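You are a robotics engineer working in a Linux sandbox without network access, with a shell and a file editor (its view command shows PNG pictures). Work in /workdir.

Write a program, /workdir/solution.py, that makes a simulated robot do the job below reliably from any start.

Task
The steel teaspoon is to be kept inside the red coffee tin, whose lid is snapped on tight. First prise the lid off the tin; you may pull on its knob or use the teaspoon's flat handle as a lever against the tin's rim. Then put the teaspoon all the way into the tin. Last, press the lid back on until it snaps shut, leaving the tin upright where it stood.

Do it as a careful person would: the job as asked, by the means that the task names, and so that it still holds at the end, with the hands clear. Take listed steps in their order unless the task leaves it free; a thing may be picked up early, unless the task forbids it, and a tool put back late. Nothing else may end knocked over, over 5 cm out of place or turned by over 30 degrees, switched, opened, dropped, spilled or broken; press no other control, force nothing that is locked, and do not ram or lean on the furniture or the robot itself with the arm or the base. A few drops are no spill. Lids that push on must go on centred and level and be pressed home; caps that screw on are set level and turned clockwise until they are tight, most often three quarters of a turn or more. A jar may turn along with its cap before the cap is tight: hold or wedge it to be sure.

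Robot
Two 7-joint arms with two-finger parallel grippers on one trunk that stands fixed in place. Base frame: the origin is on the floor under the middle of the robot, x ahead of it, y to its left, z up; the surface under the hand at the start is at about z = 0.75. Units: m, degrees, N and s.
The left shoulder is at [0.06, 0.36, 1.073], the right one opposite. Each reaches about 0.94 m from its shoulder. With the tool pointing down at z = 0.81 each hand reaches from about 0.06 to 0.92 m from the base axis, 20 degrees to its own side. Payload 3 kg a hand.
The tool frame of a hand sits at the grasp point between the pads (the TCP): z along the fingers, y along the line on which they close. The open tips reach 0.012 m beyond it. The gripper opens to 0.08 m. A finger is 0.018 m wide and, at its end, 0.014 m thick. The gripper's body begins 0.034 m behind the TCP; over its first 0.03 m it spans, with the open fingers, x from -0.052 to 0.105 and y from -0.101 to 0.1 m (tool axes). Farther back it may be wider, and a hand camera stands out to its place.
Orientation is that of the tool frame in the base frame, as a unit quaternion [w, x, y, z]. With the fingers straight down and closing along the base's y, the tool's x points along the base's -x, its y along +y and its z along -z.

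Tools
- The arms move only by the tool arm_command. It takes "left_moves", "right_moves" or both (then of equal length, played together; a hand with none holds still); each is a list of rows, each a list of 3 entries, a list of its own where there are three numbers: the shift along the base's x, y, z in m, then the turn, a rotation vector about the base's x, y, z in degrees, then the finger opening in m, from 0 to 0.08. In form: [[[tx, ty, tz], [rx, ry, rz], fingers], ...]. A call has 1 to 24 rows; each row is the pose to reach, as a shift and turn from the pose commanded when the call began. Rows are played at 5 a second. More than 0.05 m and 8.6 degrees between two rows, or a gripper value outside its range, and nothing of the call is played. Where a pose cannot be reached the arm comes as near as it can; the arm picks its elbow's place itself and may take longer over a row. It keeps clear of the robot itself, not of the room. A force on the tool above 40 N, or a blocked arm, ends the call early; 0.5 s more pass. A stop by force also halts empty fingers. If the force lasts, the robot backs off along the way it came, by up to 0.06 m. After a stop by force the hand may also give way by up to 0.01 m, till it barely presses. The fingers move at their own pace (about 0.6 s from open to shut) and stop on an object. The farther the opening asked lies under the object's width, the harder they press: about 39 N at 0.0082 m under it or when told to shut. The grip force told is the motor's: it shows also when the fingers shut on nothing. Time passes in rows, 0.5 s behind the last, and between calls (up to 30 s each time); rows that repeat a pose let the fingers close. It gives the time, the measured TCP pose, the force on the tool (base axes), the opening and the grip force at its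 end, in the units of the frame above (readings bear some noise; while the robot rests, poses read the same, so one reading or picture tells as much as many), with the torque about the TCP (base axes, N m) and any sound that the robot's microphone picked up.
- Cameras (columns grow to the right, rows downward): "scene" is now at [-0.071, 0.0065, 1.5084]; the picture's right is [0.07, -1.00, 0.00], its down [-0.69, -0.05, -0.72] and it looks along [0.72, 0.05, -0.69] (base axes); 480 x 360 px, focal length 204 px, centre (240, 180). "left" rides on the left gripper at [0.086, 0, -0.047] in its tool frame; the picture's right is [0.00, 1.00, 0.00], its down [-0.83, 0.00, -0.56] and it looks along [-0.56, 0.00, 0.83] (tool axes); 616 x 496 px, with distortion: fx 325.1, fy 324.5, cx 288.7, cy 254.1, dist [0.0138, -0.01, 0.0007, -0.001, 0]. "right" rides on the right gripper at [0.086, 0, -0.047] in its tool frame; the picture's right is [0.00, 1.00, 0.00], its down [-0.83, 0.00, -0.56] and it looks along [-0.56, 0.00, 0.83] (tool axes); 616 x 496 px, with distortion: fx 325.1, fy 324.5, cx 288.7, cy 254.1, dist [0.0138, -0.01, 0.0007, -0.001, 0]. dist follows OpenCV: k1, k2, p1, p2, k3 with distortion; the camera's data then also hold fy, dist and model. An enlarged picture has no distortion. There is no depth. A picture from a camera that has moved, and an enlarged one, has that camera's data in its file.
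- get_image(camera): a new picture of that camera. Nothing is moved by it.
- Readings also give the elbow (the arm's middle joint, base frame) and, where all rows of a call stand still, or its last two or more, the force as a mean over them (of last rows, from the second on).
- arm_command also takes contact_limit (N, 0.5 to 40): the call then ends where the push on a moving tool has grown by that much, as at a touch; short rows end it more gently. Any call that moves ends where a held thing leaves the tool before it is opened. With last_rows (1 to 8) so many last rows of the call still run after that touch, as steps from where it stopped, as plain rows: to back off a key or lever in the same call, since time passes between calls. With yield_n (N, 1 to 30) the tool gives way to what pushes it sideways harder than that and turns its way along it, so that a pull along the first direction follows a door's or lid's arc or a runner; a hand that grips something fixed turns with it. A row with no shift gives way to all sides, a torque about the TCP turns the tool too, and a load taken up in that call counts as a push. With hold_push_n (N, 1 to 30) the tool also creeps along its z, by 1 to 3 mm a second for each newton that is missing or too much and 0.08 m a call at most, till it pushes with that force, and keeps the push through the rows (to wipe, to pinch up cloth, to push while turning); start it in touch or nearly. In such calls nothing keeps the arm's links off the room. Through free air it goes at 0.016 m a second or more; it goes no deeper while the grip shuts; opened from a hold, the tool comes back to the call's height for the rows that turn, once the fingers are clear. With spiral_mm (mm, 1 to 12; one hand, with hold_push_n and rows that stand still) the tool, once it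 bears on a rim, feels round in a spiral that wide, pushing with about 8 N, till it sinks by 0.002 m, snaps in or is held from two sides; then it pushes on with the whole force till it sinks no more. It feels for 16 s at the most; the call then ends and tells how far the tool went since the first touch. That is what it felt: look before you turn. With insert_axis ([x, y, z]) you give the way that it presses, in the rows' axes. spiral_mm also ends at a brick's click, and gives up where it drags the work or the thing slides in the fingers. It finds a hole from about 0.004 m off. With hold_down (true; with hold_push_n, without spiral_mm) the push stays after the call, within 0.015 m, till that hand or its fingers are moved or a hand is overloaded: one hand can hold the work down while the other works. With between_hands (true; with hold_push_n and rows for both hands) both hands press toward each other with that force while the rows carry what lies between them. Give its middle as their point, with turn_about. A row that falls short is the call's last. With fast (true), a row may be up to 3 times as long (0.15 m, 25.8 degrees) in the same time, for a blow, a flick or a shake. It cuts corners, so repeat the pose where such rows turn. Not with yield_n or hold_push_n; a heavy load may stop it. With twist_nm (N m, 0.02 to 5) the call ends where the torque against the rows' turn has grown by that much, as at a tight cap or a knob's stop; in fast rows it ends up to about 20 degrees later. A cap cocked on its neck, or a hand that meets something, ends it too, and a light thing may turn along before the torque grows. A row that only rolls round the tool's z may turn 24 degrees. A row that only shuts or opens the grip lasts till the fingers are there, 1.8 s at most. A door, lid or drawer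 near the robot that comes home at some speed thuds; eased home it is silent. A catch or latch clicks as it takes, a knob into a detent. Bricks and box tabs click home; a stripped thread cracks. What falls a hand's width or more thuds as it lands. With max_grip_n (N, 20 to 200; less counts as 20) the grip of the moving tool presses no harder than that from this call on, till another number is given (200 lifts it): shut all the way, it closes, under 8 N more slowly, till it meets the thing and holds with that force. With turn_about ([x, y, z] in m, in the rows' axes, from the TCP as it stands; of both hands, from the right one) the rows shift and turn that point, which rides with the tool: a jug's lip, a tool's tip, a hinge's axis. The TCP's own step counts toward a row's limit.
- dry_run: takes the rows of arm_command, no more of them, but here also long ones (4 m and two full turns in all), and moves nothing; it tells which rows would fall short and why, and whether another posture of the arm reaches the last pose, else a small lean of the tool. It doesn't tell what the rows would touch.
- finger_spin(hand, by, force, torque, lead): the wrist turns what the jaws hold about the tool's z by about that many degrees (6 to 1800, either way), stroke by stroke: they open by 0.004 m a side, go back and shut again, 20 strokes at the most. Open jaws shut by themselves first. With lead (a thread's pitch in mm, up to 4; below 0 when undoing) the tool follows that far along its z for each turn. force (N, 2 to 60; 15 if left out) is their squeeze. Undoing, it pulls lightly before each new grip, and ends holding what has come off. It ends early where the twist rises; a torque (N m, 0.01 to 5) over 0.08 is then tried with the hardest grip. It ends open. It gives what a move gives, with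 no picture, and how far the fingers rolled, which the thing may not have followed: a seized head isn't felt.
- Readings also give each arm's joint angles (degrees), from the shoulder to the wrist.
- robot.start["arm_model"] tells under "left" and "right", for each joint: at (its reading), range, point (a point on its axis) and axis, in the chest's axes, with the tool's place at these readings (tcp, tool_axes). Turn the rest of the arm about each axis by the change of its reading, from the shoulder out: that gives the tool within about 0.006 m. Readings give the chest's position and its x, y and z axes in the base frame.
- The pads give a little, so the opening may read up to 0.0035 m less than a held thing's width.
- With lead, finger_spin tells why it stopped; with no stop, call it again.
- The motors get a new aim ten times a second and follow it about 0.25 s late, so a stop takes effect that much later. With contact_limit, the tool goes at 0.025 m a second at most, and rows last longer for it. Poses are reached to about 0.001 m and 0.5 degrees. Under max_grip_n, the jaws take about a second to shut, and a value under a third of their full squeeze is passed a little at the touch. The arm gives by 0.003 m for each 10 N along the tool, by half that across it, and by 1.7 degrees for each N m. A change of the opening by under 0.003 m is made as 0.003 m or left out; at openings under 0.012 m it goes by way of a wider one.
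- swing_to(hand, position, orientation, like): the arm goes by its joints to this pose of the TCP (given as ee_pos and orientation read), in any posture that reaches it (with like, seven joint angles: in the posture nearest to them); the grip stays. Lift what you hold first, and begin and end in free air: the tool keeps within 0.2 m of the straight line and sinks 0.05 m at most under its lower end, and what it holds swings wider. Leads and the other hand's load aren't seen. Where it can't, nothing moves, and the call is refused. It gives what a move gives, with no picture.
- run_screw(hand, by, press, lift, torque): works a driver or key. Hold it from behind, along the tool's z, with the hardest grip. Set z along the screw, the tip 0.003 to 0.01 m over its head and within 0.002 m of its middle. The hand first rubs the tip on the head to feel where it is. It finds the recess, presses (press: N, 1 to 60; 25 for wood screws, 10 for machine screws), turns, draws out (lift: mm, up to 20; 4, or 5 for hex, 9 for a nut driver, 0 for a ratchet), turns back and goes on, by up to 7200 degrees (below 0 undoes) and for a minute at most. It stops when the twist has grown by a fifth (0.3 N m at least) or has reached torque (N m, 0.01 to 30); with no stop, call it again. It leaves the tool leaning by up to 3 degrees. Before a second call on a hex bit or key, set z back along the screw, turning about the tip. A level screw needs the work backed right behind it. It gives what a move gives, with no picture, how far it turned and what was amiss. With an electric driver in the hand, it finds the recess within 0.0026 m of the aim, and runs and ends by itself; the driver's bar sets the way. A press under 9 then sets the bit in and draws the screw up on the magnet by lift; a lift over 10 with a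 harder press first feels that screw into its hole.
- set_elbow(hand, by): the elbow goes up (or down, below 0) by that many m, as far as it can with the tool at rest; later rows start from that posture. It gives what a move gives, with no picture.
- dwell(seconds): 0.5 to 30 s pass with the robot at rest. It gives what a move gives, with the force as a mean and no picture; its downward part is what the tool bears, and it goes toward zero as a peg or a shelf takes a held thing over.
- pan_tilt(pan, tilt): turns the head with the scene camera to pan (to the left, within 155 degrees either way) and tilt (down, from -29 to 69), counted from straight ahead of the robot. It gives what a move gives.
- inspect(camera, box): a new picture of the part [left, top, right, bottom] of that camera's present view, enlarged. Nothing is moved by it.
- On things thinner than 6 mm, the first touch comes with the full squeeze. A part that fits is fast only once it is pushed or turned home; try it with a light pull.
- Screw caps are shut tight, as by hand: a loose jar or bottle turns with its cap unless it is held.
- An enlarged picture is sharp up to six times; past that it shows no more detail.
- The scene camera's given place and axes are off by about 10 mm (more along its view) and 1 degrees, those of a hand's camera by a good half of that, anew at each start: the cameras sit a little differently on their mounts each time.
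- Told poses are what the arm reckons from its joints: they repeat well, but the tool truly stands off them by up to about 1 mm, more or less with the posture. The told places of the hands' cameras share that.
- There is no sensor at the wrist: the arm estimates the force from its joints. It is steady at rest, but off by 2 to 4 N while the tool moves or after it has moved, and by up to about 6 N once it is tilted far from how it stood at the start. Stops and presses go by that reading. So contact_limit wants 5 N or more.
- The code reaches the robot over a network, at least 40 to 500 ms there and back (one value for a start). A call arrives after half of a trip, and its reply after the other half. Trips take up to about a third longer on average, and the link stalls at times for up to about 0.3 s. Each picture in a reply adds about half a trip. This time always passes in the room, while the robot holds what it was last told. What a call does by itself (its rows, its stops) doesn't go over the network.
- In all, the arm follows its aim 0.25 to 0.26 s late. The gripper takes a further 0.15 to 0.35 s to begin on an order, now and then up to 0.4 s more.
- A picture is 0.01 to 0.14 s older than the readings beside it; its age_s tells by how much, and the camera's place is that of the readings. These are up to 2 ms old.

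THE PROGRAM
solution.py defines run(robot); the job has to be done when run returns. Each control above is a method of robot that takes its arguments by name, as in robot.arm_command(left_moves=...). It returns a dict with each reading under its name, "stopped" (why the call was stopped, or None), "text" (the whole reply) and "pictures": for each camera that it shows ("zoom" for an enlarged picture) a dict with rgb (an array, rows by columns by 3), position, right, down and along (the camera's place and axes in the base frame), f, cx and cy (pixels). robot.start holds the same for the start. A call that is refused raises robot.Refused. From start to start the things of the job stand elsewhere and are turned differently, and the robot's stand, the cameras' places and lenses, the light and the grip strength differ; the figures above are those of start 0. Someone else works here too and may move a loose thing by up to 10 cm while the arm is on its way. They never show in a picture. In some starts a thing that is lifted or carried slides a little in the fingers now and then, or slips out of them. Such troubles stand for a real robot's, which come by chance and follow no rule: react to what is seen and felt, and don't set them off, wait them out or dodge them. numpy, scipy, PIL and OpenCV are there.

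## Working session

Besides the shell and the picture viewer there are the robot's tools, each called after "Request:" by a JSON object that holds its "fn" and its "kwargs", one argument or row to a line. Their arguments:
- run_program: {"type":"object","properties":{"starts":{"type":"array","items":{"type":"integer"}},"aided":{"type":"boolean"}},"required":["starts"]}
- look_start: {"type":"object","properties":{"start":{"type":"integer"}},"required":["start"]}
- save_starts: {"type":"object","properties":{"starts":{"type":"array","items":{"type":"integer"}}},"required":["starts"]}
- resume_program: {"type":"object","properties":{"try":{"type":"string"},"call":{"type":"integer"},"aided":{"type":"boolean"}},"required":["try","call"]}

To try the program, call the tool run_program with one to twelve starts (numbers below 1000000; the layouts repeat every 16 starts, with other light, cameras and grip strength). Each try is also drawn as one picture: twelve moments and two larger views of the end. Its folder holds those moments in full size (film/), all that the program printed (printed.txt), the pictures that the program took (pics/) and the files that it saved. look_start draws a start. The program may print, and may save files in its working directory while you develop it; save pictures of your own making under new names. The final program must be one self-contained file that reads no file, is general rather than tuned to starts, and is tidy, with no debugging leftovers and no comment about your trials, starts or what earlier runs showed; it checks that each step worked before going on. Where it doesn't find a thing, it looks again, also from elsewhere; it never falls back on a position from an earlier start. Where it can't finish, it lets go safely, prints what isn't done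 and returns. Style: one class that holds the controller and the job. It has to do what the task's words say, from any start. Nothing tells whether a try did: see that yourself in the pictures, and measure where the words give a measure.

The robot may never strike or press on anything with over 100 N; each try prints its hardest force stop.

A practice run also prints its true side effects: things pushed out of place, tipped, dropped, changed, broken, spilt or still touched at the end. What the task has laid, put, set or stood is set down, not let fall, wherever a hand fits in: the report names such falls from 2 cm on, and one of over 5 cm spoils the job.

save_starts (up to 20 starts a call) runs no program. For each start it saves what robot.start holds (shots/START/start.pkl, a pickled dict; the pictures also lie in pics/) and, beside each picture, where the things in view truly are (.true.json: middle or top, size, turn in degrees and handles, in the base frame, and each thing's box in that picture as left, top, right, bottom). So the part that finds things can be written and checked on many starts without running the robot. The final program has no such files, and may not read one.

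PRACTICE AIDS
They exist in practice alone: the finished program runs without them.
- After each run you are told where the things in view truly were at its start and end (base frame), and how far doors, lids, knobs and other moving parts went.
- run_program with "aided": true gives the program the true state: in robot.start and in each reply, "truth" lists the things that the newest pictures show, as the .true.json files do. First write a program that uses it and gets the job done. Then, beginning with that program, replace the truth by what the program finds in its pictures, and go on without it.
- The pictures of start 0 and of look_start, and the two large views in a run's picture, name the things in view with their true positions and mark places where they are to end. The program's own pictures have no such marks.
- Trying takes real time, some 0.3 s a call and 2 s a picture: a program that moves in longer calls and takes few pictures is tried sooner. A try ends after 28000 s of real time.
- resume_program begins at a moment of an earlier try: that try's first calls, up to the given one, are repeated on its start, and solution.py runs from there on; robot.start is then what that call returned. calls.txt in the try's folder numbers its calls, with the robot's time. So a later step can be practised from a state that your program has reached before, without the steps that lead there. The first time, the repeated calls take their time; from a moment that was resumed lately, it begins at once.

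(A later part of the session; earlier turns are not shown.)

```bash
cd /workdir; cat src/a_head.py src/b_move.py
```

```text
"""Keep the teaspoon in the coffee tin: pull the lid off, put the spoon in, press the lid shut.

The right hand works the lid and lowers the spoon into the tin; the left hand picks the spoon up
and passes it over, handle first. Things are found by fitting their shapes to the hand cameras'
pictures. A step that goes wrong raises RuntimeError and is begun again from a fresh look.
Lengths are in m, angles in degrees.
"""

import re
from collections import namedtuple
from contextlib import suppress
from itertools import islice, product
from operator import itemgetter
from types import SimpleNamespace

import cv2
import numpy as np
from scipy.ndimage import maximum_filter
from scipy.spatial.transform import Rotation

LEFT, RIGHT = "left", "right"
SIDE = {LEFT: 1.0, RIGHT: -1.0}
OTHER = {LEFT: RIGHT, RIGHT: LEFT}
SHOULDER = {hand: np.array([0.06, 0.36 * side, 1.073]) for hand, side in SIDE.items()}
X, Y, UP = np.eye(3)
DOWN = np.diag([-1.0, 1.0, -1.0])  # the tool pointing down, its camera toward the robot
HOME, HOME_JOINTS = np.array([0.42, 0.0, 0.05]), [0, -25, 0, 136, 0, 68, 0]  # a hand's rest, from its shoulder
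TABLE, TABLE_EDGE = 0.75, 0.45  # its height; the floor shows nearer than its edge
CRUISE = TABLE + 0.23  # the TCP crosses over the tin at this height
WORK_AREA = np.array([[0.40, -0.65], [1.05, 0.65]])
EMPTY = 0.0006  # fingers that shut farther than this hold nothing
HIDDEN = 20.0  # the warmth given to pixels in which the tin or the lid hides the table
SLIPPED = "the held thing left the tool"

# Round parts as (radius, height) profiles. The lid's heights count from the edge of its skirt.
TIN_RADIUS, TIN_HEIGHT, LID_RADIUS = 0.0526, 0.135, 0.0547
PROFILES = {
    "tin": [(0.0498, 0.0), (0.0518, 0.0006), (TIN_RADIUS, 0.002), (TIN_RADIUS, TIN_HEIGHT)],
    "mouth": [(TIN_RADIUS, TIN_HEIGHT)],
    "lid": [(LID_RADIUS, 0.0), (LID_RADIUS, 0.0168), (0.0512, 0.0206), (0.035, 0.0245), (0.015, 0.026)],
    "knob": [(0.005, 0.031), (0.0105, 0.0363), (0.0105, 0.0422), (0.007, 0.044)],
}
SEAT = 0.121  # height of the shut lid over the tin's foot
KNOB_GRIP, KNOB_TOP = 0.0425, 0.044

# The lying spoon as (place along it toward the bowl, half width, height).
SPOON = np.array([
    (-66, 4.3, 2.5), (-58, 4.4, 2.2), (-50, 4.4, 2.2), (-40, 4.0, 3.5), (-30, 3.6, 5.5),
    (-20, 3.0, 7.5), (-10, 2.6, 9.7), (0, 2.2, 11.5), (10, 2.0, 13.3), (19, 2.0, 14.5),
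    (30, 9.0, 11.0), (37, 13.0, 11.0), (45, 14.3, 11.0), (55, 13.0, 11.0), (63, 9.5, 11.0),
    (67, 5.5, 11.0)]) / 1000
SPOON_PARTS = 10, 16  # the rows at which the handle and the bowl end
SPOON_END, SPOON_MID = 0.07, 0.007  # half its length and half its height
HANDLE_GRIP = 0.011  # the right hand takes the spoon this far from the handle's end
SPOON_REACH = 2 * SPOON_END - HANDLE_GRIP
SPOON_SPOT = np.array([0.58, 0.1, TABLE])  # both hands work easily around here
LID_PASS = np.array([0.56, 0.0, TABLE + 0.3])  # a lid is turned over from hand to hand here

# One finger in the tool frame, y counted from its pad: sharp edges, and corners that enclose it.
FINGER_EDGES = np.array([
    [(8, 2, 9.4), (8, 12, 9.4)], [(9, 13.8, 6), (9, 13.8, -5)], [(9, 16.5, -9), (10.5, 24.2, -22)],
    [(9, 8, -6.4), (9, 3, -6.4)], [(9, 8.9, 6), (9, 8.9, -5)]]) / 1000
PAD_SPOTS = np.array([(9, 7.9, 6), (9, 7.9, 2), (9, 7.9, -2), (9, 7.9, -5), (8, 3, 8.4), (8, 7, 8.4)]) / 1000
PAD_BORDERS = PAD_SPOTS + 0.0024 * np.array([Y, Y, Y, Y, UP, UP])
FINGER_HULL = np.array([(x, y, z) for x in (-11, 11) for y, z in (
    (-1.5, 12), (15.5, 12), (27.5, -22), (27.5, -36), (6, -36), (-1.5, -8))]) / 1000

# The hand's body as boxes in the tool frame (gripper, camera, wrist), and the camera's place.
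HAND_BOXES = [((-32, -104, -100), (32, 104, -34)), ((-52, -28, -80), (105, 28, -34)), ((-65, -65, -200), (65, 65, -100))]
HAND = np.array([point for low, high in HAND_BOXES for point in product(
    *(np.linspace(a, b, (b - a) // 22 + 2) for a, b in zip(low, high)))]) / 1000
FINGERTIP = np.array(list(product((-9, 9), (0, 14), [12]))) / 1000
CAMERA = np.array([0.086, 0.0, -0.047])

Grasp = namedtuple("Grasp", "hand place axes opening way_in cost")


def unit(vector):
    return vector / np.linalg.norm(vector, axis=-1, keepdims=True)


def wrap(angle):
    return (angle + 180) % 360 - 180


def bearing(angle):
    """The level unit vector, or vectors, at this angle from the base's x."""
    angle = np.radians(angle)
    return np.stack([np.cos(angle), np.sin(angle), 0 * angle], -1)


def heading(vector):
    return np.degrees(np.arctan2(vector[1], vector[0]))


def angle_between(a, b):
    return np.degrees(np.arctan2(np.linalg.norm(np.cross(a, b)), a @ b))


def apart(a, b):
    """Distance as seen from above."""
    return np.linalg.norm((a - b)[..., :2], axis=-1)


def at_height(point, z):
    return np.array([point[0], point[1], z])


def in_work_area(point):
    return bool(np.all((WORK_AREA[0] < point[:2]) & (point[:2] < WORK_AREA[1])))


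def turn(vector):
    return Rotation.from_rotvec(vector, degrees=True).as_matrix()


def turn_between(a, b):
    """The rotation, as a vector, that takes the axes a to b."""
    return Rotation.from_matrix(b @ a.T).as_rotvec(degrees=True)


def turn_vector(a, b):
    """The shortest rotation, as a vector, that takes the direction a to b."""
    axis = np.cross(a, b)
    return angle_between(a, b) * (unit(axis) if axis.any() else X)


def attitude(spin, lean=0.0):
    """The tool's axes: fingers down, leaning away from the camera's side, spun about the vertical."""
    return turn(spin * UP) @ turn(-lean * Y) @ DOWN


def lathe(part, origin, axis=UP):
    """Points on the surface of a round part."""
    profile = np.array(PROFILES[part])
    rings = profile[:, :1, None] * bearing(np.arange(0, 360, 3.0)) + profile[:, 1:, None] * UP
    return origin + rings.reshape(-1, 3) @ turn(turn_vector(UP, axis)).T


def on_fingers(points, opening):
    """Tool-frame places, on either finger, of points given for one of them."""
    points = points + opening / 2 * Y
    return np.stack([points, points * [1, -1, 1]])


def lid_points(lid):
    return np.vstack([lathe("lid", *lid), lathe("knob", *lid)])


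def spoon_points(spoon):
    return spoon[0] + np.outer(np.linspace(-SPOON_END, SPOON_END, 9), spoon[1])


def sample(image, pixels):
    """The image's values at these pixels; NaN outside it."""
    flat = pixels.reshape(-1, 2).astype(np.float32)
    grid = np.resize(flat, (len(flat) // 1024 + 1, 1024, 2))
    values = cv2.remap(image, grid, None, cv2.INTER_LINEAR, borderValue=(np.nan,) * 4)
    return values.reshape(grid.size // 2, -1)[:len(flat)].reshape(pixels.shape[:-1] + image.shape[2:])


def depth_in(polygon, pixels):
    """How many pixels inside the polygon these points lie; negative outside."""
    return np.array([cv2.pointPolygonTest(polygon, pixel, True) for pixel in map(tuple, pixels.tolist())])


class TinJob:
    def __init__(self, robot):
        self.robot = robot
        self.reading = robot.start
        self.opening = {hand: self.width(hand) for hand in SIDE}  # as last asked for
        self.load = dict.fromkeys(SIDE)  # what each hand holds, and how
        self.mount = {hand: np.zeros(6) for hand in SIDE}
        self.table_colour = {}
        self.views = []
        self.tin = None  # the middle of its foot
        self.tin_home = None  # where it stood when it was opened
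        self.lid = None  # the middle of its skirt's edge, and the direction of its knob
        self.spoon = None  # its middle, and the direction of its bowl
        self.shut = True
        self.spoon_lifted = False
        self.vain_grasps = []  # tried since a hand last got hold of something
        self.first_shots = {hand: self.develop(hand, robot.start["pictures"][hand]) for hand in SIDE}

    def note(self, *words):
        pass

    # ------------------------------------------------------------------ moving

    def call(self, tool, **arguments):
        """Use one of the robot's tools, and take in the readings and sounds that it reports."""
        reply = getattr(self.robot, tool)(**arguments)
        for sound in re.findall(r"\b(pop|snap)\b", " ".join(re.findall(r"heard:.*", reply["text"]))):
            self.shut = sound == "snap"
        if "left_ee_pos" in reply:
            self.reading = reply
            self.follow_loads()
        return reply

    def follow_loads(self):
        """Move what the hands hold along with them, and notice when it is gone."""
        for hand, load in self.load.items():
            if load:
                place, axes = self.pose(hand)
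                setattr(self, load.name, (place + axes @ load.pose[0], axes @ load.pose[1]))
                if self.width(hand) < EMPTY or f"({hand} hand): {SLIPPED}" in str(self.reading["stopped"]):
                    self.load[hand] = None
                    raise RuntimeError(f"the {load.name} slipped out of the {hand} hand")

    def pose(self, hand):
        w, x, y, z = self.reading[hand + "_orientation"]
        return np.array(self.reading[hand + "_ee_pos"]), Rotation.from_quat([x, y, z, w]).as_matrix()

    def width(self, hand):
        return self.reading[hand + "_grip_width"]

    def is_near(self, hand, place, axes, distance, angle):
        here, turned = self.pose(hand)
        return np.linalg.norm(here - place) < distance and np.linalg.norm(turn_between(turned, axes)) < angle

    @staticmethod
    def outward(hand, place):
        return heading(place - SHOULDER[hand])

    def posture(self, hand, place, axes):
        """Split an orientation into a lean (a rotation vector) and a spin within the wrist's range."""
        lean = turn_vector(-UP, axes[:, 2])
        middle = self.outward(hand, place) - 45 * SIDE[hand]
        return lean, middle + wrap(heading(-turn(-lean) @ axes[:, 0]) - middle)

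    def reaches(self, hand, place, axes):
        fingers = axes[:, 2]
        wrist = place - 0.207 * fingers - SHOULDER[hand]
        wrist -= 0.088 * unit(wrist - (wrist @ fingers) * fingers)
        spin = self.posture(hand, place, axes)[1] - self.outward(hand, place) + 45 * SIDE[hand]
        return np.linalg.norm(wrist) < 0.705 and abs(spin) < 160

    def lean_to_reach(self, hand, place):
        """The least outward lean with which the hand gets to this place, and over it."""
        for lean in range(0, 41, 2):
            axes = attitude(self.outward(hand, place), lean)
            if self.reaches(hand, place, axes) and self.reaches(hand, at_height(place, CRUISE), axes):
                return lean
        raise RuntimeError(f"the {hand} hand does not reach that far")

    def line(self, hand, start, end, step):
        """Poses on the straight way from one pose to another, both included."""
        (lean, spin), (end_lean, end_spin) = self.posture(hand, *start), self.posture(hand, *end)
        sweep = np.linalg.norm(end_lean - lean) + abs(end_spin - spin)
        count = int(max(np.linalg.norm(end[0] - start[0]) / step, sweep / 8)) + 1
        return [(start[0] + t * (end[0] - start[0]),
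                 turn(lean + t * (end_lean - lean)) @ attitude(spin + t * (end_spin - spin)))
                for t in np.linspace(0, 1, count + 1)]

    def follow(self, hand, poses, step, touch=None):
        """Go through poses in straight lines. With touch (N), stop on contact and tell whether there was one."""
        path = [self.pose(hand)]
        for pose in poses:
            path += self.line(hand, path[-1], pose, step)[1:]
        for first in range(0, len(path) - 1, 20):
            start, start_axes = path[first]
            rows = [[(place - start).tolist(), turn_between(start_axes, axes).tolist(), self.opening[hand]]
                    for place, axes in path[first + 1:first + 21]]
            limit = {"contact_limit": touch} if touch else {}
            stopped = self.call("arm_command", **{hand + "_moves": rows}, **limit)["stopped"]
            if stopped and SLIPPED in stopped:  # late word of a slip that the fingers had shown already
                return self.follow(hand, poses, step, touch)
            if stopped and touch:
                return True
            if stopped:
                raise RuntimeError(f"the {hand} arm was stopped")
        if not self.is_near(hand, *poses[-1], 0.012, 5):
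            raise RuntimeError(f"the {hand} hand fell short of its pose")
        return False

    def move(self, hand, place, axes=None, opening=None, step=0.04, touch=None):
        if opening is not None and not self.load[hand]:
            self.opening[hand] = opening
        return self.follow(hand, [(place, self.pose(hand)[1] if axes is None else axes)], step, touch)

    def travel(self, hand, place, axes, opening=None, height=CRUISE):
        """Go to a pose by way of a height that clears the things on the table."""
        self.make_way(hand)
        here = self.pose(hand)[0]
        if here[2] < height - 0.005:
            self.move(hand, at_height(here, height), step=0.03)
        self.move(hand, at_height(place, max(height, place[2])), axes, opening)
        if place[2] < height:
            self.move(hand, place, axes, step=0.03)

    def carry(self, hand, place, axes):
        """Take a load to a pose, no higher than it takes to clear what stands in the way."""
        def clear_height(at, turned):
            free = (z for z in np.arange(at[2], CRUISE, 0.02) if self.has_room(hand, at_height(at, z), turned, 0.03))
            return next(free, max(at[2], CRUISE))

        self.make_way(hand)
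        line = self.line(hand, self.pose(hand), (place, axes), 0.03)
        heights = maximum_filter([clear_height(*pose) for pose in line], 3)
        heights = np.minimum(np.maximum.accumulate(heights), np.maximum.accumulate(heights[::-1])[::-1])
        self.follow(hand, [(at_height(at, z), turned) for (at, turned), z in zip(line, heights)] + line[-1:], 0.035)

    def make_way(self, hand):
        """Before a long move: take the other hand away if it is empty, and unwind this arm if need be."""
        if not self.load[OTHER[hand]]:
            self.rest(OTHER[hand])
        if self.is_wound(hand):
            self.rest(hand)

    def is_wound(self, hand):
        """Whether the shoulder or the forearm has turned far toward the end of its range."""
        joints = self.reading[hand + "_joint angles"]
        return abs(joints[0]) > 60 or abs(joints[4]) > 120

    def rest(self, hand):
        """Take a hand up and out of the way."""
        here, home = self.pose(hand)[0], SHOULDER[hand] + HOME
        height = CRUISE + 0.07 * bool(self.load[hand])
        if np.linalg.norm(here - home) > 0.02:
            if here[2] < height - 0.005:
                self.move(hand, at_height(here, height), step=0.03)
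            self.move(hand, home, DOWN, 0.04)
        if self.is_wound(hand):
            self.note("unwind", hand, self.reading[hand + "_joint angles"])
            with suppress(self.robot.Refused):
                self.call("swing_to", hand=hand, position=home.tolist(), orientation=[0, 0, 1, 0], like=HOME_JOINTS)
            self.note("unwound", hand, self.reading[hand + "_joint angles"])

    def set_fingers(self, hand, opening):
        self.opening[hand] = opening
        self.call("arm_command", **{hand + "_moves": [[[0, 0, 0], [0, 0, 0], opening]] * 5})

    def grip(self, hand, name, least, most, foot=None):
        """Shut the fingers, and make sure by their opening that they hold the thing.

        foot is the point on which the thing, turned as it is now, would rest on the table.
        """
        before = self.opening[hand]
        self.set_fingers(hand, 0.0)
        if not least < self.width(hand) < most:
            self.set_fingers(hand, before)
            raise RuntimeError(f"the {hand} hand did not get the {name}")
        pose = self.in_tool(hand, getattr(self, name))
        footing = None if foot is None else self.in_tool(hand, (foot, UP))
        self.load[hand] = SimpleNamespace(name=name, pose=pose, footing=footing)
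        self.vain_grasps = []

    def in_tool(self, hand, pose):
        """A point and a direction in the hand's tool frame."""
        place, axes = self.pose(hand)
        return (pose[0] - place) @ axes, pose[1] @ axes

    def holders(self, name):
        return [hand for hand, load in self.load.items() if load and load.name == name]

    def release(self, hand, opening):
        self.load[hand] = None
        self.set_fingers(hand, opening)

    # ------------------------------------------------------------------ free space

    def fits(self, hand, place, axes, opening, target=None):
        """Whether the hand reaches this pose and has room there."""
        return (self.reaches(hand, place, axes) and self.reaches(hand, at_height(place, CRUISE), axes)
                and self.has_room(hand, place, axes, opening, target))

    def has_room(self, hand, place, axes, opening, target=None):
        """Whether the hand and its load are clear, in this pose, of all but the target."""
        body = place + HAND @ axes.T
        if body[:, 2].min() < TABLE + 0.008:
            return False
        if load := self.load[hand]:
            shape = lathe("lid", *load.pose)[::4] if load.name == "lid" else spoon_points(load.pose)
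            body = np.vstack([body, place + shape @ axes.T - 0.01 * UP])
        fingers = place + on_fingers(FINGER_HULL, opening).reshape(-1, 3) @ axes.T
        return not self.collides(np.vstack([body, fingers]), target) and self.is_clear(body[body[:, 2] < TABLE + 0.11])

    def collides(self, points, target=None, margin=0.008):
        return any(np.any((apart(points, centre) < radius + margin) & (points[:, 2] < top + 0.006))
                   for thing, centre, radius, top in self.obstacles() if thing != target)

    def obstacles(self):
        """The job's things that stand or lie about, as upright cylinders."""
        yield "tin", self.tin, TIN_RADIUS, TABLE + TIN_HEIGHT
        if not self.holders("lid"):
            yield "lid", self.lid[0] + 0.01 * self.lid[1], LID_RADIUS + 0.003, lid_points(self.lid)[:, 2].max()

    def free_spots(self, near, radius):
        """Yield places with bare table this far around them, the nearest first; then tighter ones."""
        spots = np.array(list(product(np.arange(0.54, 0.9, 0.02), np.arange(-0.4, 0.41, 0.02), [TABLE])))
        disc = np.vstack([share * bearing(np.arange(0, 360, 15)) for share in (0.1, 0.4, 0.7, 1)])
        taken = [(centre, size) for _, centre, size, _ in self.obstacles()] + [(self.tin_home, TIN_RADIUS)]
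        if self.spoon and not self.holders("spoon"):
            taken.append((self.spoon[0], SPOON_END + 0.03))
        for room, spot in product((radius, 0.7 * radius), spots[np.argsort(apart(spots, near))]):
            if all(apart(spot, centre) > room + size for centre, size in taken) and self.is_clear(spot + room * disc):
                yield spot
```

```bash
cd /workdir; cat src/c_vision.py src/d_find.py
```

```text
    # ------------------------------------------------------------------ cameras

    def develop(self, hand, picture):
        """Bundle a hand camera's picture with the hand's pose and three maps that compare it with the table.

        red is 0 on the table and over 0.15 on the tin; warm is 1 on the table and low on steel and on red.
        """
        r, g, b = cv2.GaussianBlur(picture["rgb"].astype(np.float32), (0, 0), 0.8).transpose(2, 0, 1)
        red = (r - 2 * g + np.minimum(r, b)) / (r + g + b + 15)
        warm = (r - b) / (r + b + 10)
        light = np.maximum(np.maximum(r, g), b)
        table_red, table_warm, table_light = self.table_colour.setdefault(
            hand, [np.median(values[100:350]) for values in (red, warm, light)])
        red -= table_red
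        return SimpleNamespace(
            hand=hand, tool=self.pose(hand), width=self.width(hand),
            red=red, warm=warm / table_warm * (1 - 5 * (red - 0.05).clip(0, 0.2)), light=light / table_light,
            position=np.array(picture["position"]),
            axes=np.column_stack([picture["right"], picture["down"], picture["along"]]),
            focal=np.array([picture["f"], picture.get("fy", picture["f"])]),
            centre=np.array([picture["cx"], picture["cy"]]) - 0.5,
            dist=np.array(picture.get("dist", np.zeros(5))))

    def camera(self, shot):
        """The camera's place and axes, corrected for how it sits on its mount."""
        mount = self.mount[shot.hand]
        return shot.position + shot.axes @ mount[:3], shot.axes @ turn(mount[3:])

    def project(self, shot, points):
        place, axes = self.camera(shot)
        seen = (points - place) @ axes
        x, y = np.moveaxis(seen[..., :2] / np.maximum(seen[..., 2:], 0.005), -1, 0)
        k1, k2, p1, p2, k3 = shot.dist
        square = np.minimum(x * x + y * y, 2.5)
        radial = 1 + square * (k1 + square * (k2 + square * k3))
        return shot.centre + shot.focal * np.stack([
            x * radial + 2 * p1 * x * y + p2 * (square + 2 * x * x),
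            y * radial + 2 * p2 * x * y + p1 * (square + 2 * y * y)], -1)

    def point_under(self, shot, pixel, z):
        """The point at height z that this pixel shows; also for many pixels."""
        place, axes = self.camera(shot)
        ray = (pixel - shot.centre) / shot.focal @ axes[:, :2].T + axes[:, 2]
        return place + ray * (z - place[2]) / np.minimum(ray[..., 2:], -1e-3)

    def polygon(self, shot, points):
        return cv2.convexHull(self.project(shot, points).clip(-5000, 5000).astype(np.float32))

    @staticmethod
    def fingers(shot, points):
        return shot.tool[0] + on_fingers(points, shot.width) @ shot.tool[1].T

    def cover(self, shot, shapes):
        """A mask of the pixels on which these convex shapes show."""
        mask = np.zeros(shot.red.shape, np.uint8)
        for points in shapes:
            cv2.fillConvexPoly(mask, self.polygon(shot, points).astype(np.int32), 1)
        return mask > 0

    def survey(self, shot):
        """Blank out the fingers, and remember where the picture shows bare table or floor."""
        fingers = self.cover(shot, self.fingers(shot, FINGER_HULL))
        shot.red[fingers] = shot.warm[fingers] = np.nan
        ahead = self.point_under(shot, np.dstack(np.indices(shot.red.shape)[::-1]), TABLE)[..., 0]
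        floor = (ahead < TABLE_EDGE) & (shot.light < 0.7) & np.isfinite(shot.red)
        table = (abs(shot.red) < 0.06) & (abs(shot.warm - 1) < 0.28) & (shot.light > 0.45)
        bare = cv2.morphologyEx((table | floor).astype(np.uint8), cv2.MORPH_CLOSE, np.ones((7, 7)))
        shot.bare = cv2.erode(bare, np.ones((5, 5)))
        self.views.append(SimpleNamespace(**{**vars(shot), "red": None, "warm": None, "light": None}))
        return shot

    def photograph(self, hand):
        return self.develop(hand, self.call("get_image", camera=hand)["pictures"][hand])

    def look(self, hand):
        return self.survey(self.photograph(hand))

    def is_clear(self, points):
        """Whether no unknown thing is at these points: some picture has shown bare table through all but one."""
        points = points[points[:, 0] > TABLE_EDGE]
        for _, centre, radius, _ in self.obstacles():
            points = points[apart(points, centre) > radius + 0.025]
        for view in self.views:
            if len(points) > 1:
                points = points[sample(view.bare, self.project(view, points)) == 0]
        return len(points) <= 1

    # ------------------------------------------------------------------ fitting shapes to edges

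    def finger_edges(self, shot):
        """Points on the fingers' edges, with normals in the picture that point to the lighter side."""
        finger, mirrored = self.fingers(shot, FINGER_EDGES)
        ends = np.concatenate([finger, mirrored[:, ::-1]])
        points = np.linspace(ends[:, 0], ends[:, 1], 5, axis=1)
        normals = unit(np.gradient(self.project(shot, points), axis=1)[..., ::-1] * [1, -1])
        return points.reshape(-1, 3), normals.reshape(-1, 2)

    def silhouette(self, shot, points):
        """Evenly spread points on a convex part's outline, with outward normals in the picture."""
        pixels = self.project(shot, points)
        corners = cv2.convexHull(pixels.astype(np.float32), returnPoints=False).ravel()
        corners = np.append(corners, corners[0])
        way = np.append(0, np.linalg.norm(np.diff(pixels[corners], axis=0), axis=1).cumsum())
        stops = np.linspace(0, way[-1], int(np.clip(way[-1] / 5, 16, 240)), endpoint=False)
        points = np.column_stack([np.interp(stops, way, column) for column in points[corners].T])
        pixels = self.project(shot, points)
        return points, unit((np.roll(pixels, -1, 0) - np.roll(pixels, 1, 0))[:, ::-1] * [1, -1] + 1e-9)

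    def parts(self, shot, tin, lid):
        """Surface points of the parts that this picture can show, by name."""
        parts = {}
        if tin is not None:
            parts.update(tin=lathe("tin", tin), mouth=lathe("mouth", tin))
        if lid is not None:
            parts["lid"] = lathe("lid", *lid)
            if (self.camera(shot)[0] - lid[0]) @ lid[1] > KNOB_TOP:
                parts["knob"] = lathe("knob", *lid)
        return parts

    def outlines(self, shot, tin, lid):
        """Yield each part's border between red and not red, with normals that point out of the red."""
        parts = self.parts(shot, tin, lid)
        polygons = {name: self.polygon(shot, points) for name, points in parts.items()}
        for name, points in parts.items():
            points, normals = self.silhouette(shot, points)
            pixels = self.project(shot, points)
            parent = {"mouth": "tin", "knob": "lid"}.get(name)
            keep = depth_in(polygons[parent], pixels) > 3 if parent else np.full(len(points), True)
            if name == "knob":
                keep &= (points - lid[0]) @ lid[1] > PROFILES["knob"][1][1] - 0.0005
            else:
                for other in polygons.keys() - {name, parent} - ({"mouth"} if name == "lid" else set()):
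                    keep &= depth_in(polygons[other], pixels) < -3
            yield name, points[keep], normals[keep] * (-1 if parent else 1)

    def edge_gaps(self, shot, name, points, normals, reach):
        """Pixels along each normal to the sharpest edge within reach; NaN where there is none."""
        steps = np.arange(-reach - 1, reach + 1.1, 0.25)
        pixels = self.project(shot, points)[:, None] + steps[:, None] * normals[:, None]
        values = sample(shot.light, pixels) * -0.4 if name == "fingers" else sample(shot.red, pixels)
        fall = np.nan_to_num(values[:, :-8] - values[:, 8:])
        best = fall.argmax(1)
        found = (fall.max(1) > 0.04) & (best > 0) & (best < fall.shape[1] - 1)
        return np.where(found, steps[4:-4][best], np.nan)

    def fit(self, shots, tin=None, lid=None, reaches=(12, 8, 5, 3, 3, 2),
            tin_play=0.0, lid_play=0.0, lid_tilt=0.0, mount=False):
        """Move the tin, the lid and the camera's mount, each by about its play, onto the pictured edges.

        While the tin is shut its lid moves along with it. Returns the tin and the lid.
        """
        hand = shots[0].hand
        play = np.repeat([tin_play, 0, lid_play, lid_tilt, 0.008 * mount, 0.6 * mount], [2, 1, 3, 3, 3, 3])
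        moved = np.append(np.zeros(9), self.mount[hand])
        for reach in reaches:
            rows, gaps = [], []
            for shot in shots:
                place, axes = self.camera(shot)
                fingers = [("fingers", *self.finger_edges(shot))] if mount else []
                for name, points, normals in [*self.outlines(shot, tin, lid), *fingers]:
                    nudged = self.project(shot, points[:, None] + 1e-5 * np.eye(3))
                    slope = np.einsum("nij,nj->ni", nudged - self.project(shot, points)[:, None], normals) / 1e-5
                    row = np.zeros((len(points), 15))
                    row[:, :3] = slope * (name in ("tin", "mouth") or (self.shut and name != "fingers"))
                    if name in ("lid", "knob"):
                        row[:, 3:9] = np.hstack([slope, np.radians(np.cross(points - lid[0], slope))])
                    row[:, 9:] = -np.hstack([slope @ axes, np.radians(np.cross(points - place, slope) @ axes)])
                    rows.append(row * play)
                    gaps.append(self.edge_gaps(shot, name, points, normals, reach))
            rows, gaps = np.vstack(rows), np.concatenate(gaps)
            rows, gaps = rows[np.isfinite(gaps)], gaps[np.isfinite(gaps)]
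            step = np.zeros(15)
            for _ in range(6):
                weights = 0.3 / (1 + ((gaps - rows @ step) / (0.3 * reach)) ** 2)
                step = np.linalg.solve((rows.T * weights) @ rows + np.eye(15),
                                       (rows.T * weights) @ gaps - moved / np.maximum(play, 1e-9) * (play > 0))
            step *= play
            moved += step
            self.mount[hand] = moved[9:].copy()
            if tin is not None:
                tin = tin + step[:3]
            if lid is not None:
                lid = lid[0] + self.shut * step[:3] + step[3:6], turn(step[6:9]) @ lid[1]
        return tin, lid

    def calibrate(self, shots):
        """Find how a hand's camera sits on its mount, from where its pictures show the fingers."""
        shifts = np.array(list(product(range(-15, 16), repeat=3))) * [0.001, 0.001, 0.002]
        contrast = np.zeros(len(shifts))
        for shot in shots:
            points = self.fingers(shot, np.stack([PAD_SPOTS, PAD_BORDERS]))
            pixels = self.project(shot, points - (shifts @ shot.axes.T)[:, None, None, None])
            pad, border = np.moveaxis(sample(np.log(shot.light + 0.1), pixels), 2, 0)
            black = np.log(np.percentile(shot.light, 1) + 0.1)
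            contrast += np.nan_to_num((border - pad).clip(0, 0.6) - 0.7 * (pad - black).clip(0.3, 1), nan=-0.3).mean((1, 2))
        self.mount[shots[0].hand] = np.append(shifts[contrast.argmax()], np.zeros(3))
        self.fit(shots, reaches=(7, 5, 4, 3, 3, 2.5), mount=True)

    # ------------------------------------------------------------------ spotting things in one picture

    def likeness(self, shot, names, tin, lid):
        """How well the picture's red agrees with the named parts standing there: 1 at best."""
        polygons = {part: (self.polygon(shot, points) / 2).round().astype(np.int32)
                    for part, points in self.parts(shot, tin, lid).items()}
        red = shot.red[::2, ::2]
        labels = np.zeros(red.shape, np.uint8)  # 1 around the parts, 2 on them, 3 on the knob
        area = min(cv2.contourArea(polygons[name]) for name in names)
        cv2.polylines(labels, [polygons[name] for name in names], True, 1, int(np.clip(np.sqrt(area) / 4, 4, 30)))
        for part, polygon in polygons.items():
            cv2.fillConvexPoly(labels, polygon, 2 if part in names else 3 * (part == "knob" and "lid" in names))
        chosen = (labels > 0) & np.isfinite(red)
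        counts = np.bincount(labels[chosen], minlength=4)
        redness = ((red[chosen] - 0.05) / 0.1).clip(0, 1)
        _, around, body, knob = np.bincount(labels[chosen], redness, 4) / counts.clip(1)
        if counts[2] < (0.4 if "lid" in names else 0.04) * area or counts[1] < 30:
            return 0.0
        return body - around - max(knob - 0.5, 0)

    def red_patches(self, shot, known=()):
        """Middles of the picture's sizeable red patches outside the known parts, the largest first."""
        mask = (shot.red > 0.14) & ~self.cover(shot, known)
        mask = cv2.morphologyEx(mask.astype(np.uint8), cv2.MORPH_OPEN, np.ones((7, 7)))
        _, _, stats, middles = cv2.connectedComponentsWithStats(mask)
        order = [i for i in np.argsort(-stats[:, cv2.CC_STAT_AREA]) if i and stats[i, cv2.CC_STAT_AREA] > 300]
        return [middles[i] for i in order if in_work_area(self.point_under(shot, middles[i], TABLE + 0.03))][:4]

    def spot_tin(self, shot):
        """The tin's foot, or None."""
        def lid_on(tin):
            return (tin + SEAT * UP, UP) if self.shut else self.lid

        def likeness(tin):
            return self.likeness(shot, ["tin", "lid"] if self.shut else ["tin"], tin, lid_on(tin))

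        def fitted(tin):
            return self.fit([shot], tin, lid_on(tin), tin_play=0.05)[0]

        if self.tin is not None and likeness(tin := fitted(self.tin)) > 0.8:
            self.note("tin still", tin, likeness(tin))
            return tin
        known = [] if self.shut else [lid_points(self.lid)]
        guesses = [at_height(self.point_under(shot, pixel, TABLE + height), TABLE) + shift
                   for pixel in self.red_patches(shot, known) for height in (0.04, 0.08, 0.12)
                   for shift in (0 * X, *0.02 * bearing(np.arange(0, 360, 60)))]
        guesses = sorted(guesses, key=likeness)[-3:] + [self.tin] * (self.tin is not None)
        best = max(map(fitted, guesses), key=likeness, default=None)
        self.note("tin", best, best is not None and likeness(best))
        return best if best is not None and likeness(best) > 0.65 else None

    def spot_lid(self, shot):
        """The lid's place and axis, or None: lying on the table any way up or, seen from above, on the tin."""
        def likeness(lid):
            return self.likeness(shot, ["lid"], self.tin, lid)

        def plausibility(lid):
            afloat = abs(lid_points(lid)[:, 2].min() - TABLE) * (apart(lid[0], self.tin) > TIN_RADIUS)
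            return likeness(lid) - 5 * afloat

        guesses = [self.lid]
        patches = self.red_patches(shot, [lathe("tin", self.tin)])
        for tilt, ways in ((0, 1), (45, 8), (90, 12), (150, 8), (180, 1)):
            axes = [turn(tilt * way) @ UP for way in bearing(np.arange(ways) * 360 / ways)]
            height = TABLE - lid_points((0 * X, axes[0]))[:, 2].min() + 0.011 * axes[0][2]
            lying = [(self.point_under(shot, pixel, height) - 0.011 * axis, axis) for pixel in patches for axis in axes]
            guesses += sorted(lying, key=likeness)[-2:]
        if apart(shot.position, self.tin) < TIN_RADIUS:
            shifts = product(np.arange(-0.048, 0.05, 0.008), repeat=2)
            guesses += sorted(((self.tin + [x, y, TIN_HEIGHT], UP) for x, y in shifts), key=likeness)[-2:]
        best = max((self.fit([shot], self.tin, lid, lid_play=0.01, lid_tilt=10)[1] for lid in guesses), key=plausibility)
        self.note("lid", best, plausibility(best))
        return best if plausibility(best) > 0.6 else None

    def spoon_sections(self, shot, spoons):
        """The picture's warmth at five points across each section of these lying spoons.

        A spoon is a row of x, y, yaw and side (-1 if it lies upside down). The outer two points lie
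        beside the spoon, and the last two sections beyond its ends.
        """
        along, half, height = SPOON.T
        across = np.column_stack([-half - 0.005, -0.6 * half, 0 * half, 0.6 * half, half + 0.005])
        local = np.stack(np.broadcast_arrays(along[:, None], across, height[:, None]), -1)
        ends = [[(sign * (SPOON_END + 0.005), y, z) for y in (-0.009, -0.002, 0, 0.002, 0.009)]
                for sign, z in ((-1, height[0]), (1, height[-1]))]
        x, y, yaw, side = spoons.T
        frames = np.stack([bearing(yaw), bearing(yaw + 90), np.outer(side, UP)], 1)
        points = (np.concatenate([local, ends]) - SPOON_MID * UP) @ frames[:, None]
        middles = np.column_stack([x, y, np.full(len(x), TABLE + SPOON_MID)])
        return sample(shot.warm, self.project(shot, points + middles[:, None, None]))

    def spoon_likeness(self, shot, spoons):
        """How clearly each of these spoons stands out from the table: 1 at best."""
        warm = self.spoon_sections(shot, spoons)
        table = np.minimum(warm[..., :1], warm[..., 4:])
        warm[warm > HIDDEN / 10] = np.nan
        contrast = ((table - warm[..., 1:4]) / (0.55 * np.maximum(table, 0.5))).clip(0, 1).mean(-1)
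        handle, bowl, beyond = (np.nansum(part, 1) / np.isfinite(part).sum(1).clip(0.6 * part.shape[1])
                                for part in np.split(contrast, SPOON_PARTS, 1))
        return np.sqrt(handle * bowl) - 0.15 * beyond - 0.03 * (spoons[:, 3] < 0)

    def spoon_lies_still(self, shot):
        """Whether little table shows where the spoon's handle and bowl were, give or take a few mm."""
        middle, bowl = self.spoon
        xs, ys = middle[:2, None] + np.linspace(-0.003, 0.003, 5)
        warm = self.spoon_sections(shot, np.array(list(product(xs, ys, [heading(bowl)], (1, -1)))))
        bare = [(part > 0.75).sum((1, 2)) / np.isfinite(part).sum((1, 2)).clip(6)
                for part in np.split(warm[..., 1:4], SPOON_PARTS, 1)[:2]]
        self.note("still", np.max(bare, 0).min())
        return np.max(bare, 0).min() < 0.55

    def spoon_bowls(self, shot):
        """Places on the table where the picture shows a blot of about the size of the spoon's bowl."""
        grid = np.array(list(product(*(np.arange(*span, 0.004) for span in WORK_AREA.T), [TABLE + SPOON_MID])))
        grid = grid[apart(grid, shot.position) < 1.7 * (shot.position[2] - TABLE)]  # not at a grazing angle
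        ring = bearing(np.arange(0, 360, 45))
        inside, around = (sample(shot.warm, self.project(shot, grid[:, None] + size * ring)) for size in (0.007, 0.028))
        blot = np.nan_to_num(np.sort(np.nan_to_num(around))[:, 3:4] - inside).clip(0, 0.6).mean(1)
        bowls = []
        for i in np.argsort(-blot)[:1500]:
            if blot[i] > 0.15 and len(bowls) < 60 and all(apart(grid[i], bowl) > 0.011 for bowl in bowls):
                bowls.append(grid[i])
        return bowls

    def spot_spoon(self, shot):
        """The lying spoon's middle and the direction of its bowl, or None."""
        def best_of(spoons):
            scores = self.spoon_likeness(shot, spoons)
            return scores.max(), spoons[scores.argmax()]

        def refined(spoon):
            for size in (4, 3, 2, 2, 1, 1, 1, 0.5, 0.5):
                score, spoon = best_of(spoon + size * moves)
            return score, spoon

        hidden = self.cover(shot, self.parts(shot, self.tin, self.lid).values())
        shot.warm[hidden | (maximum_filter(hidden, 15) & (shot.red > 0.12))] = HIDDEN
        moves = np.array(list(product((0, -0.001, 0.001), (0, -0.001, 0.001), (0, -1, 1), [0])))
        yaws = np.arange(-180, 180, 2.0)
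        fan = np.column_stack([-0.047 * bearing(yaws)[:, :2], yaws, 0 * yaws])
        guesses = [best_of(fan + [x, y, 0, side]) for x, y, _ in self.spoon_bowls(shot) for side in (1, -1)]
        finalists = [refined(spoon) for _, spoon in sorted(guesses, key=itemgetter(0))[-10:]]
        score, spoon = max(finalists, key=itemgetter(0), default=(0, None))
        self.note("spoon", score, spoon)
        if score < 0.75:
            return None
        middle, bowl, ring = at_height(spoon, TABLE), bearing(spoon[2]), bearing(np.arange(0, 360, 45))
        outline = middle + SPOON_MID * UP + np.vstack([-0.066 * bowl + 0.012 * ring, 0.05 * bowl + 0.026 * ring])
        shot.bare[self.cover(shot, [outline])] = 1  # it lies too low to be in the way
        return middle, bowl

    def spoon_shows_in_tin(self, shot):
        """Whether a narrow dark shape lies across the tin's light bottom."""
        spots = np.array(list(product(np.arange(-0.04, 0.04, 0.001), np.arange(-0.04, 0.04, 0.001), [0.002])))
        around = cv2.morphologyEx(shot.light, cv2.MORPH_CLOSE, cv2.getStructuringElement(cv2.MORPH_ELLIPSE, (25, 25)))
        pixels = self.project(shot, self.tin + spots[apart(spots, 0) < 0.04])
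        self.note("in tin", np.mean(sample(shot.light, pixels) < 0.7 * sample(around, pixels)))
        return np.mean(sample(shot.light, pixels) < 0.7 * sample(around, pixels)) > 0.025
```

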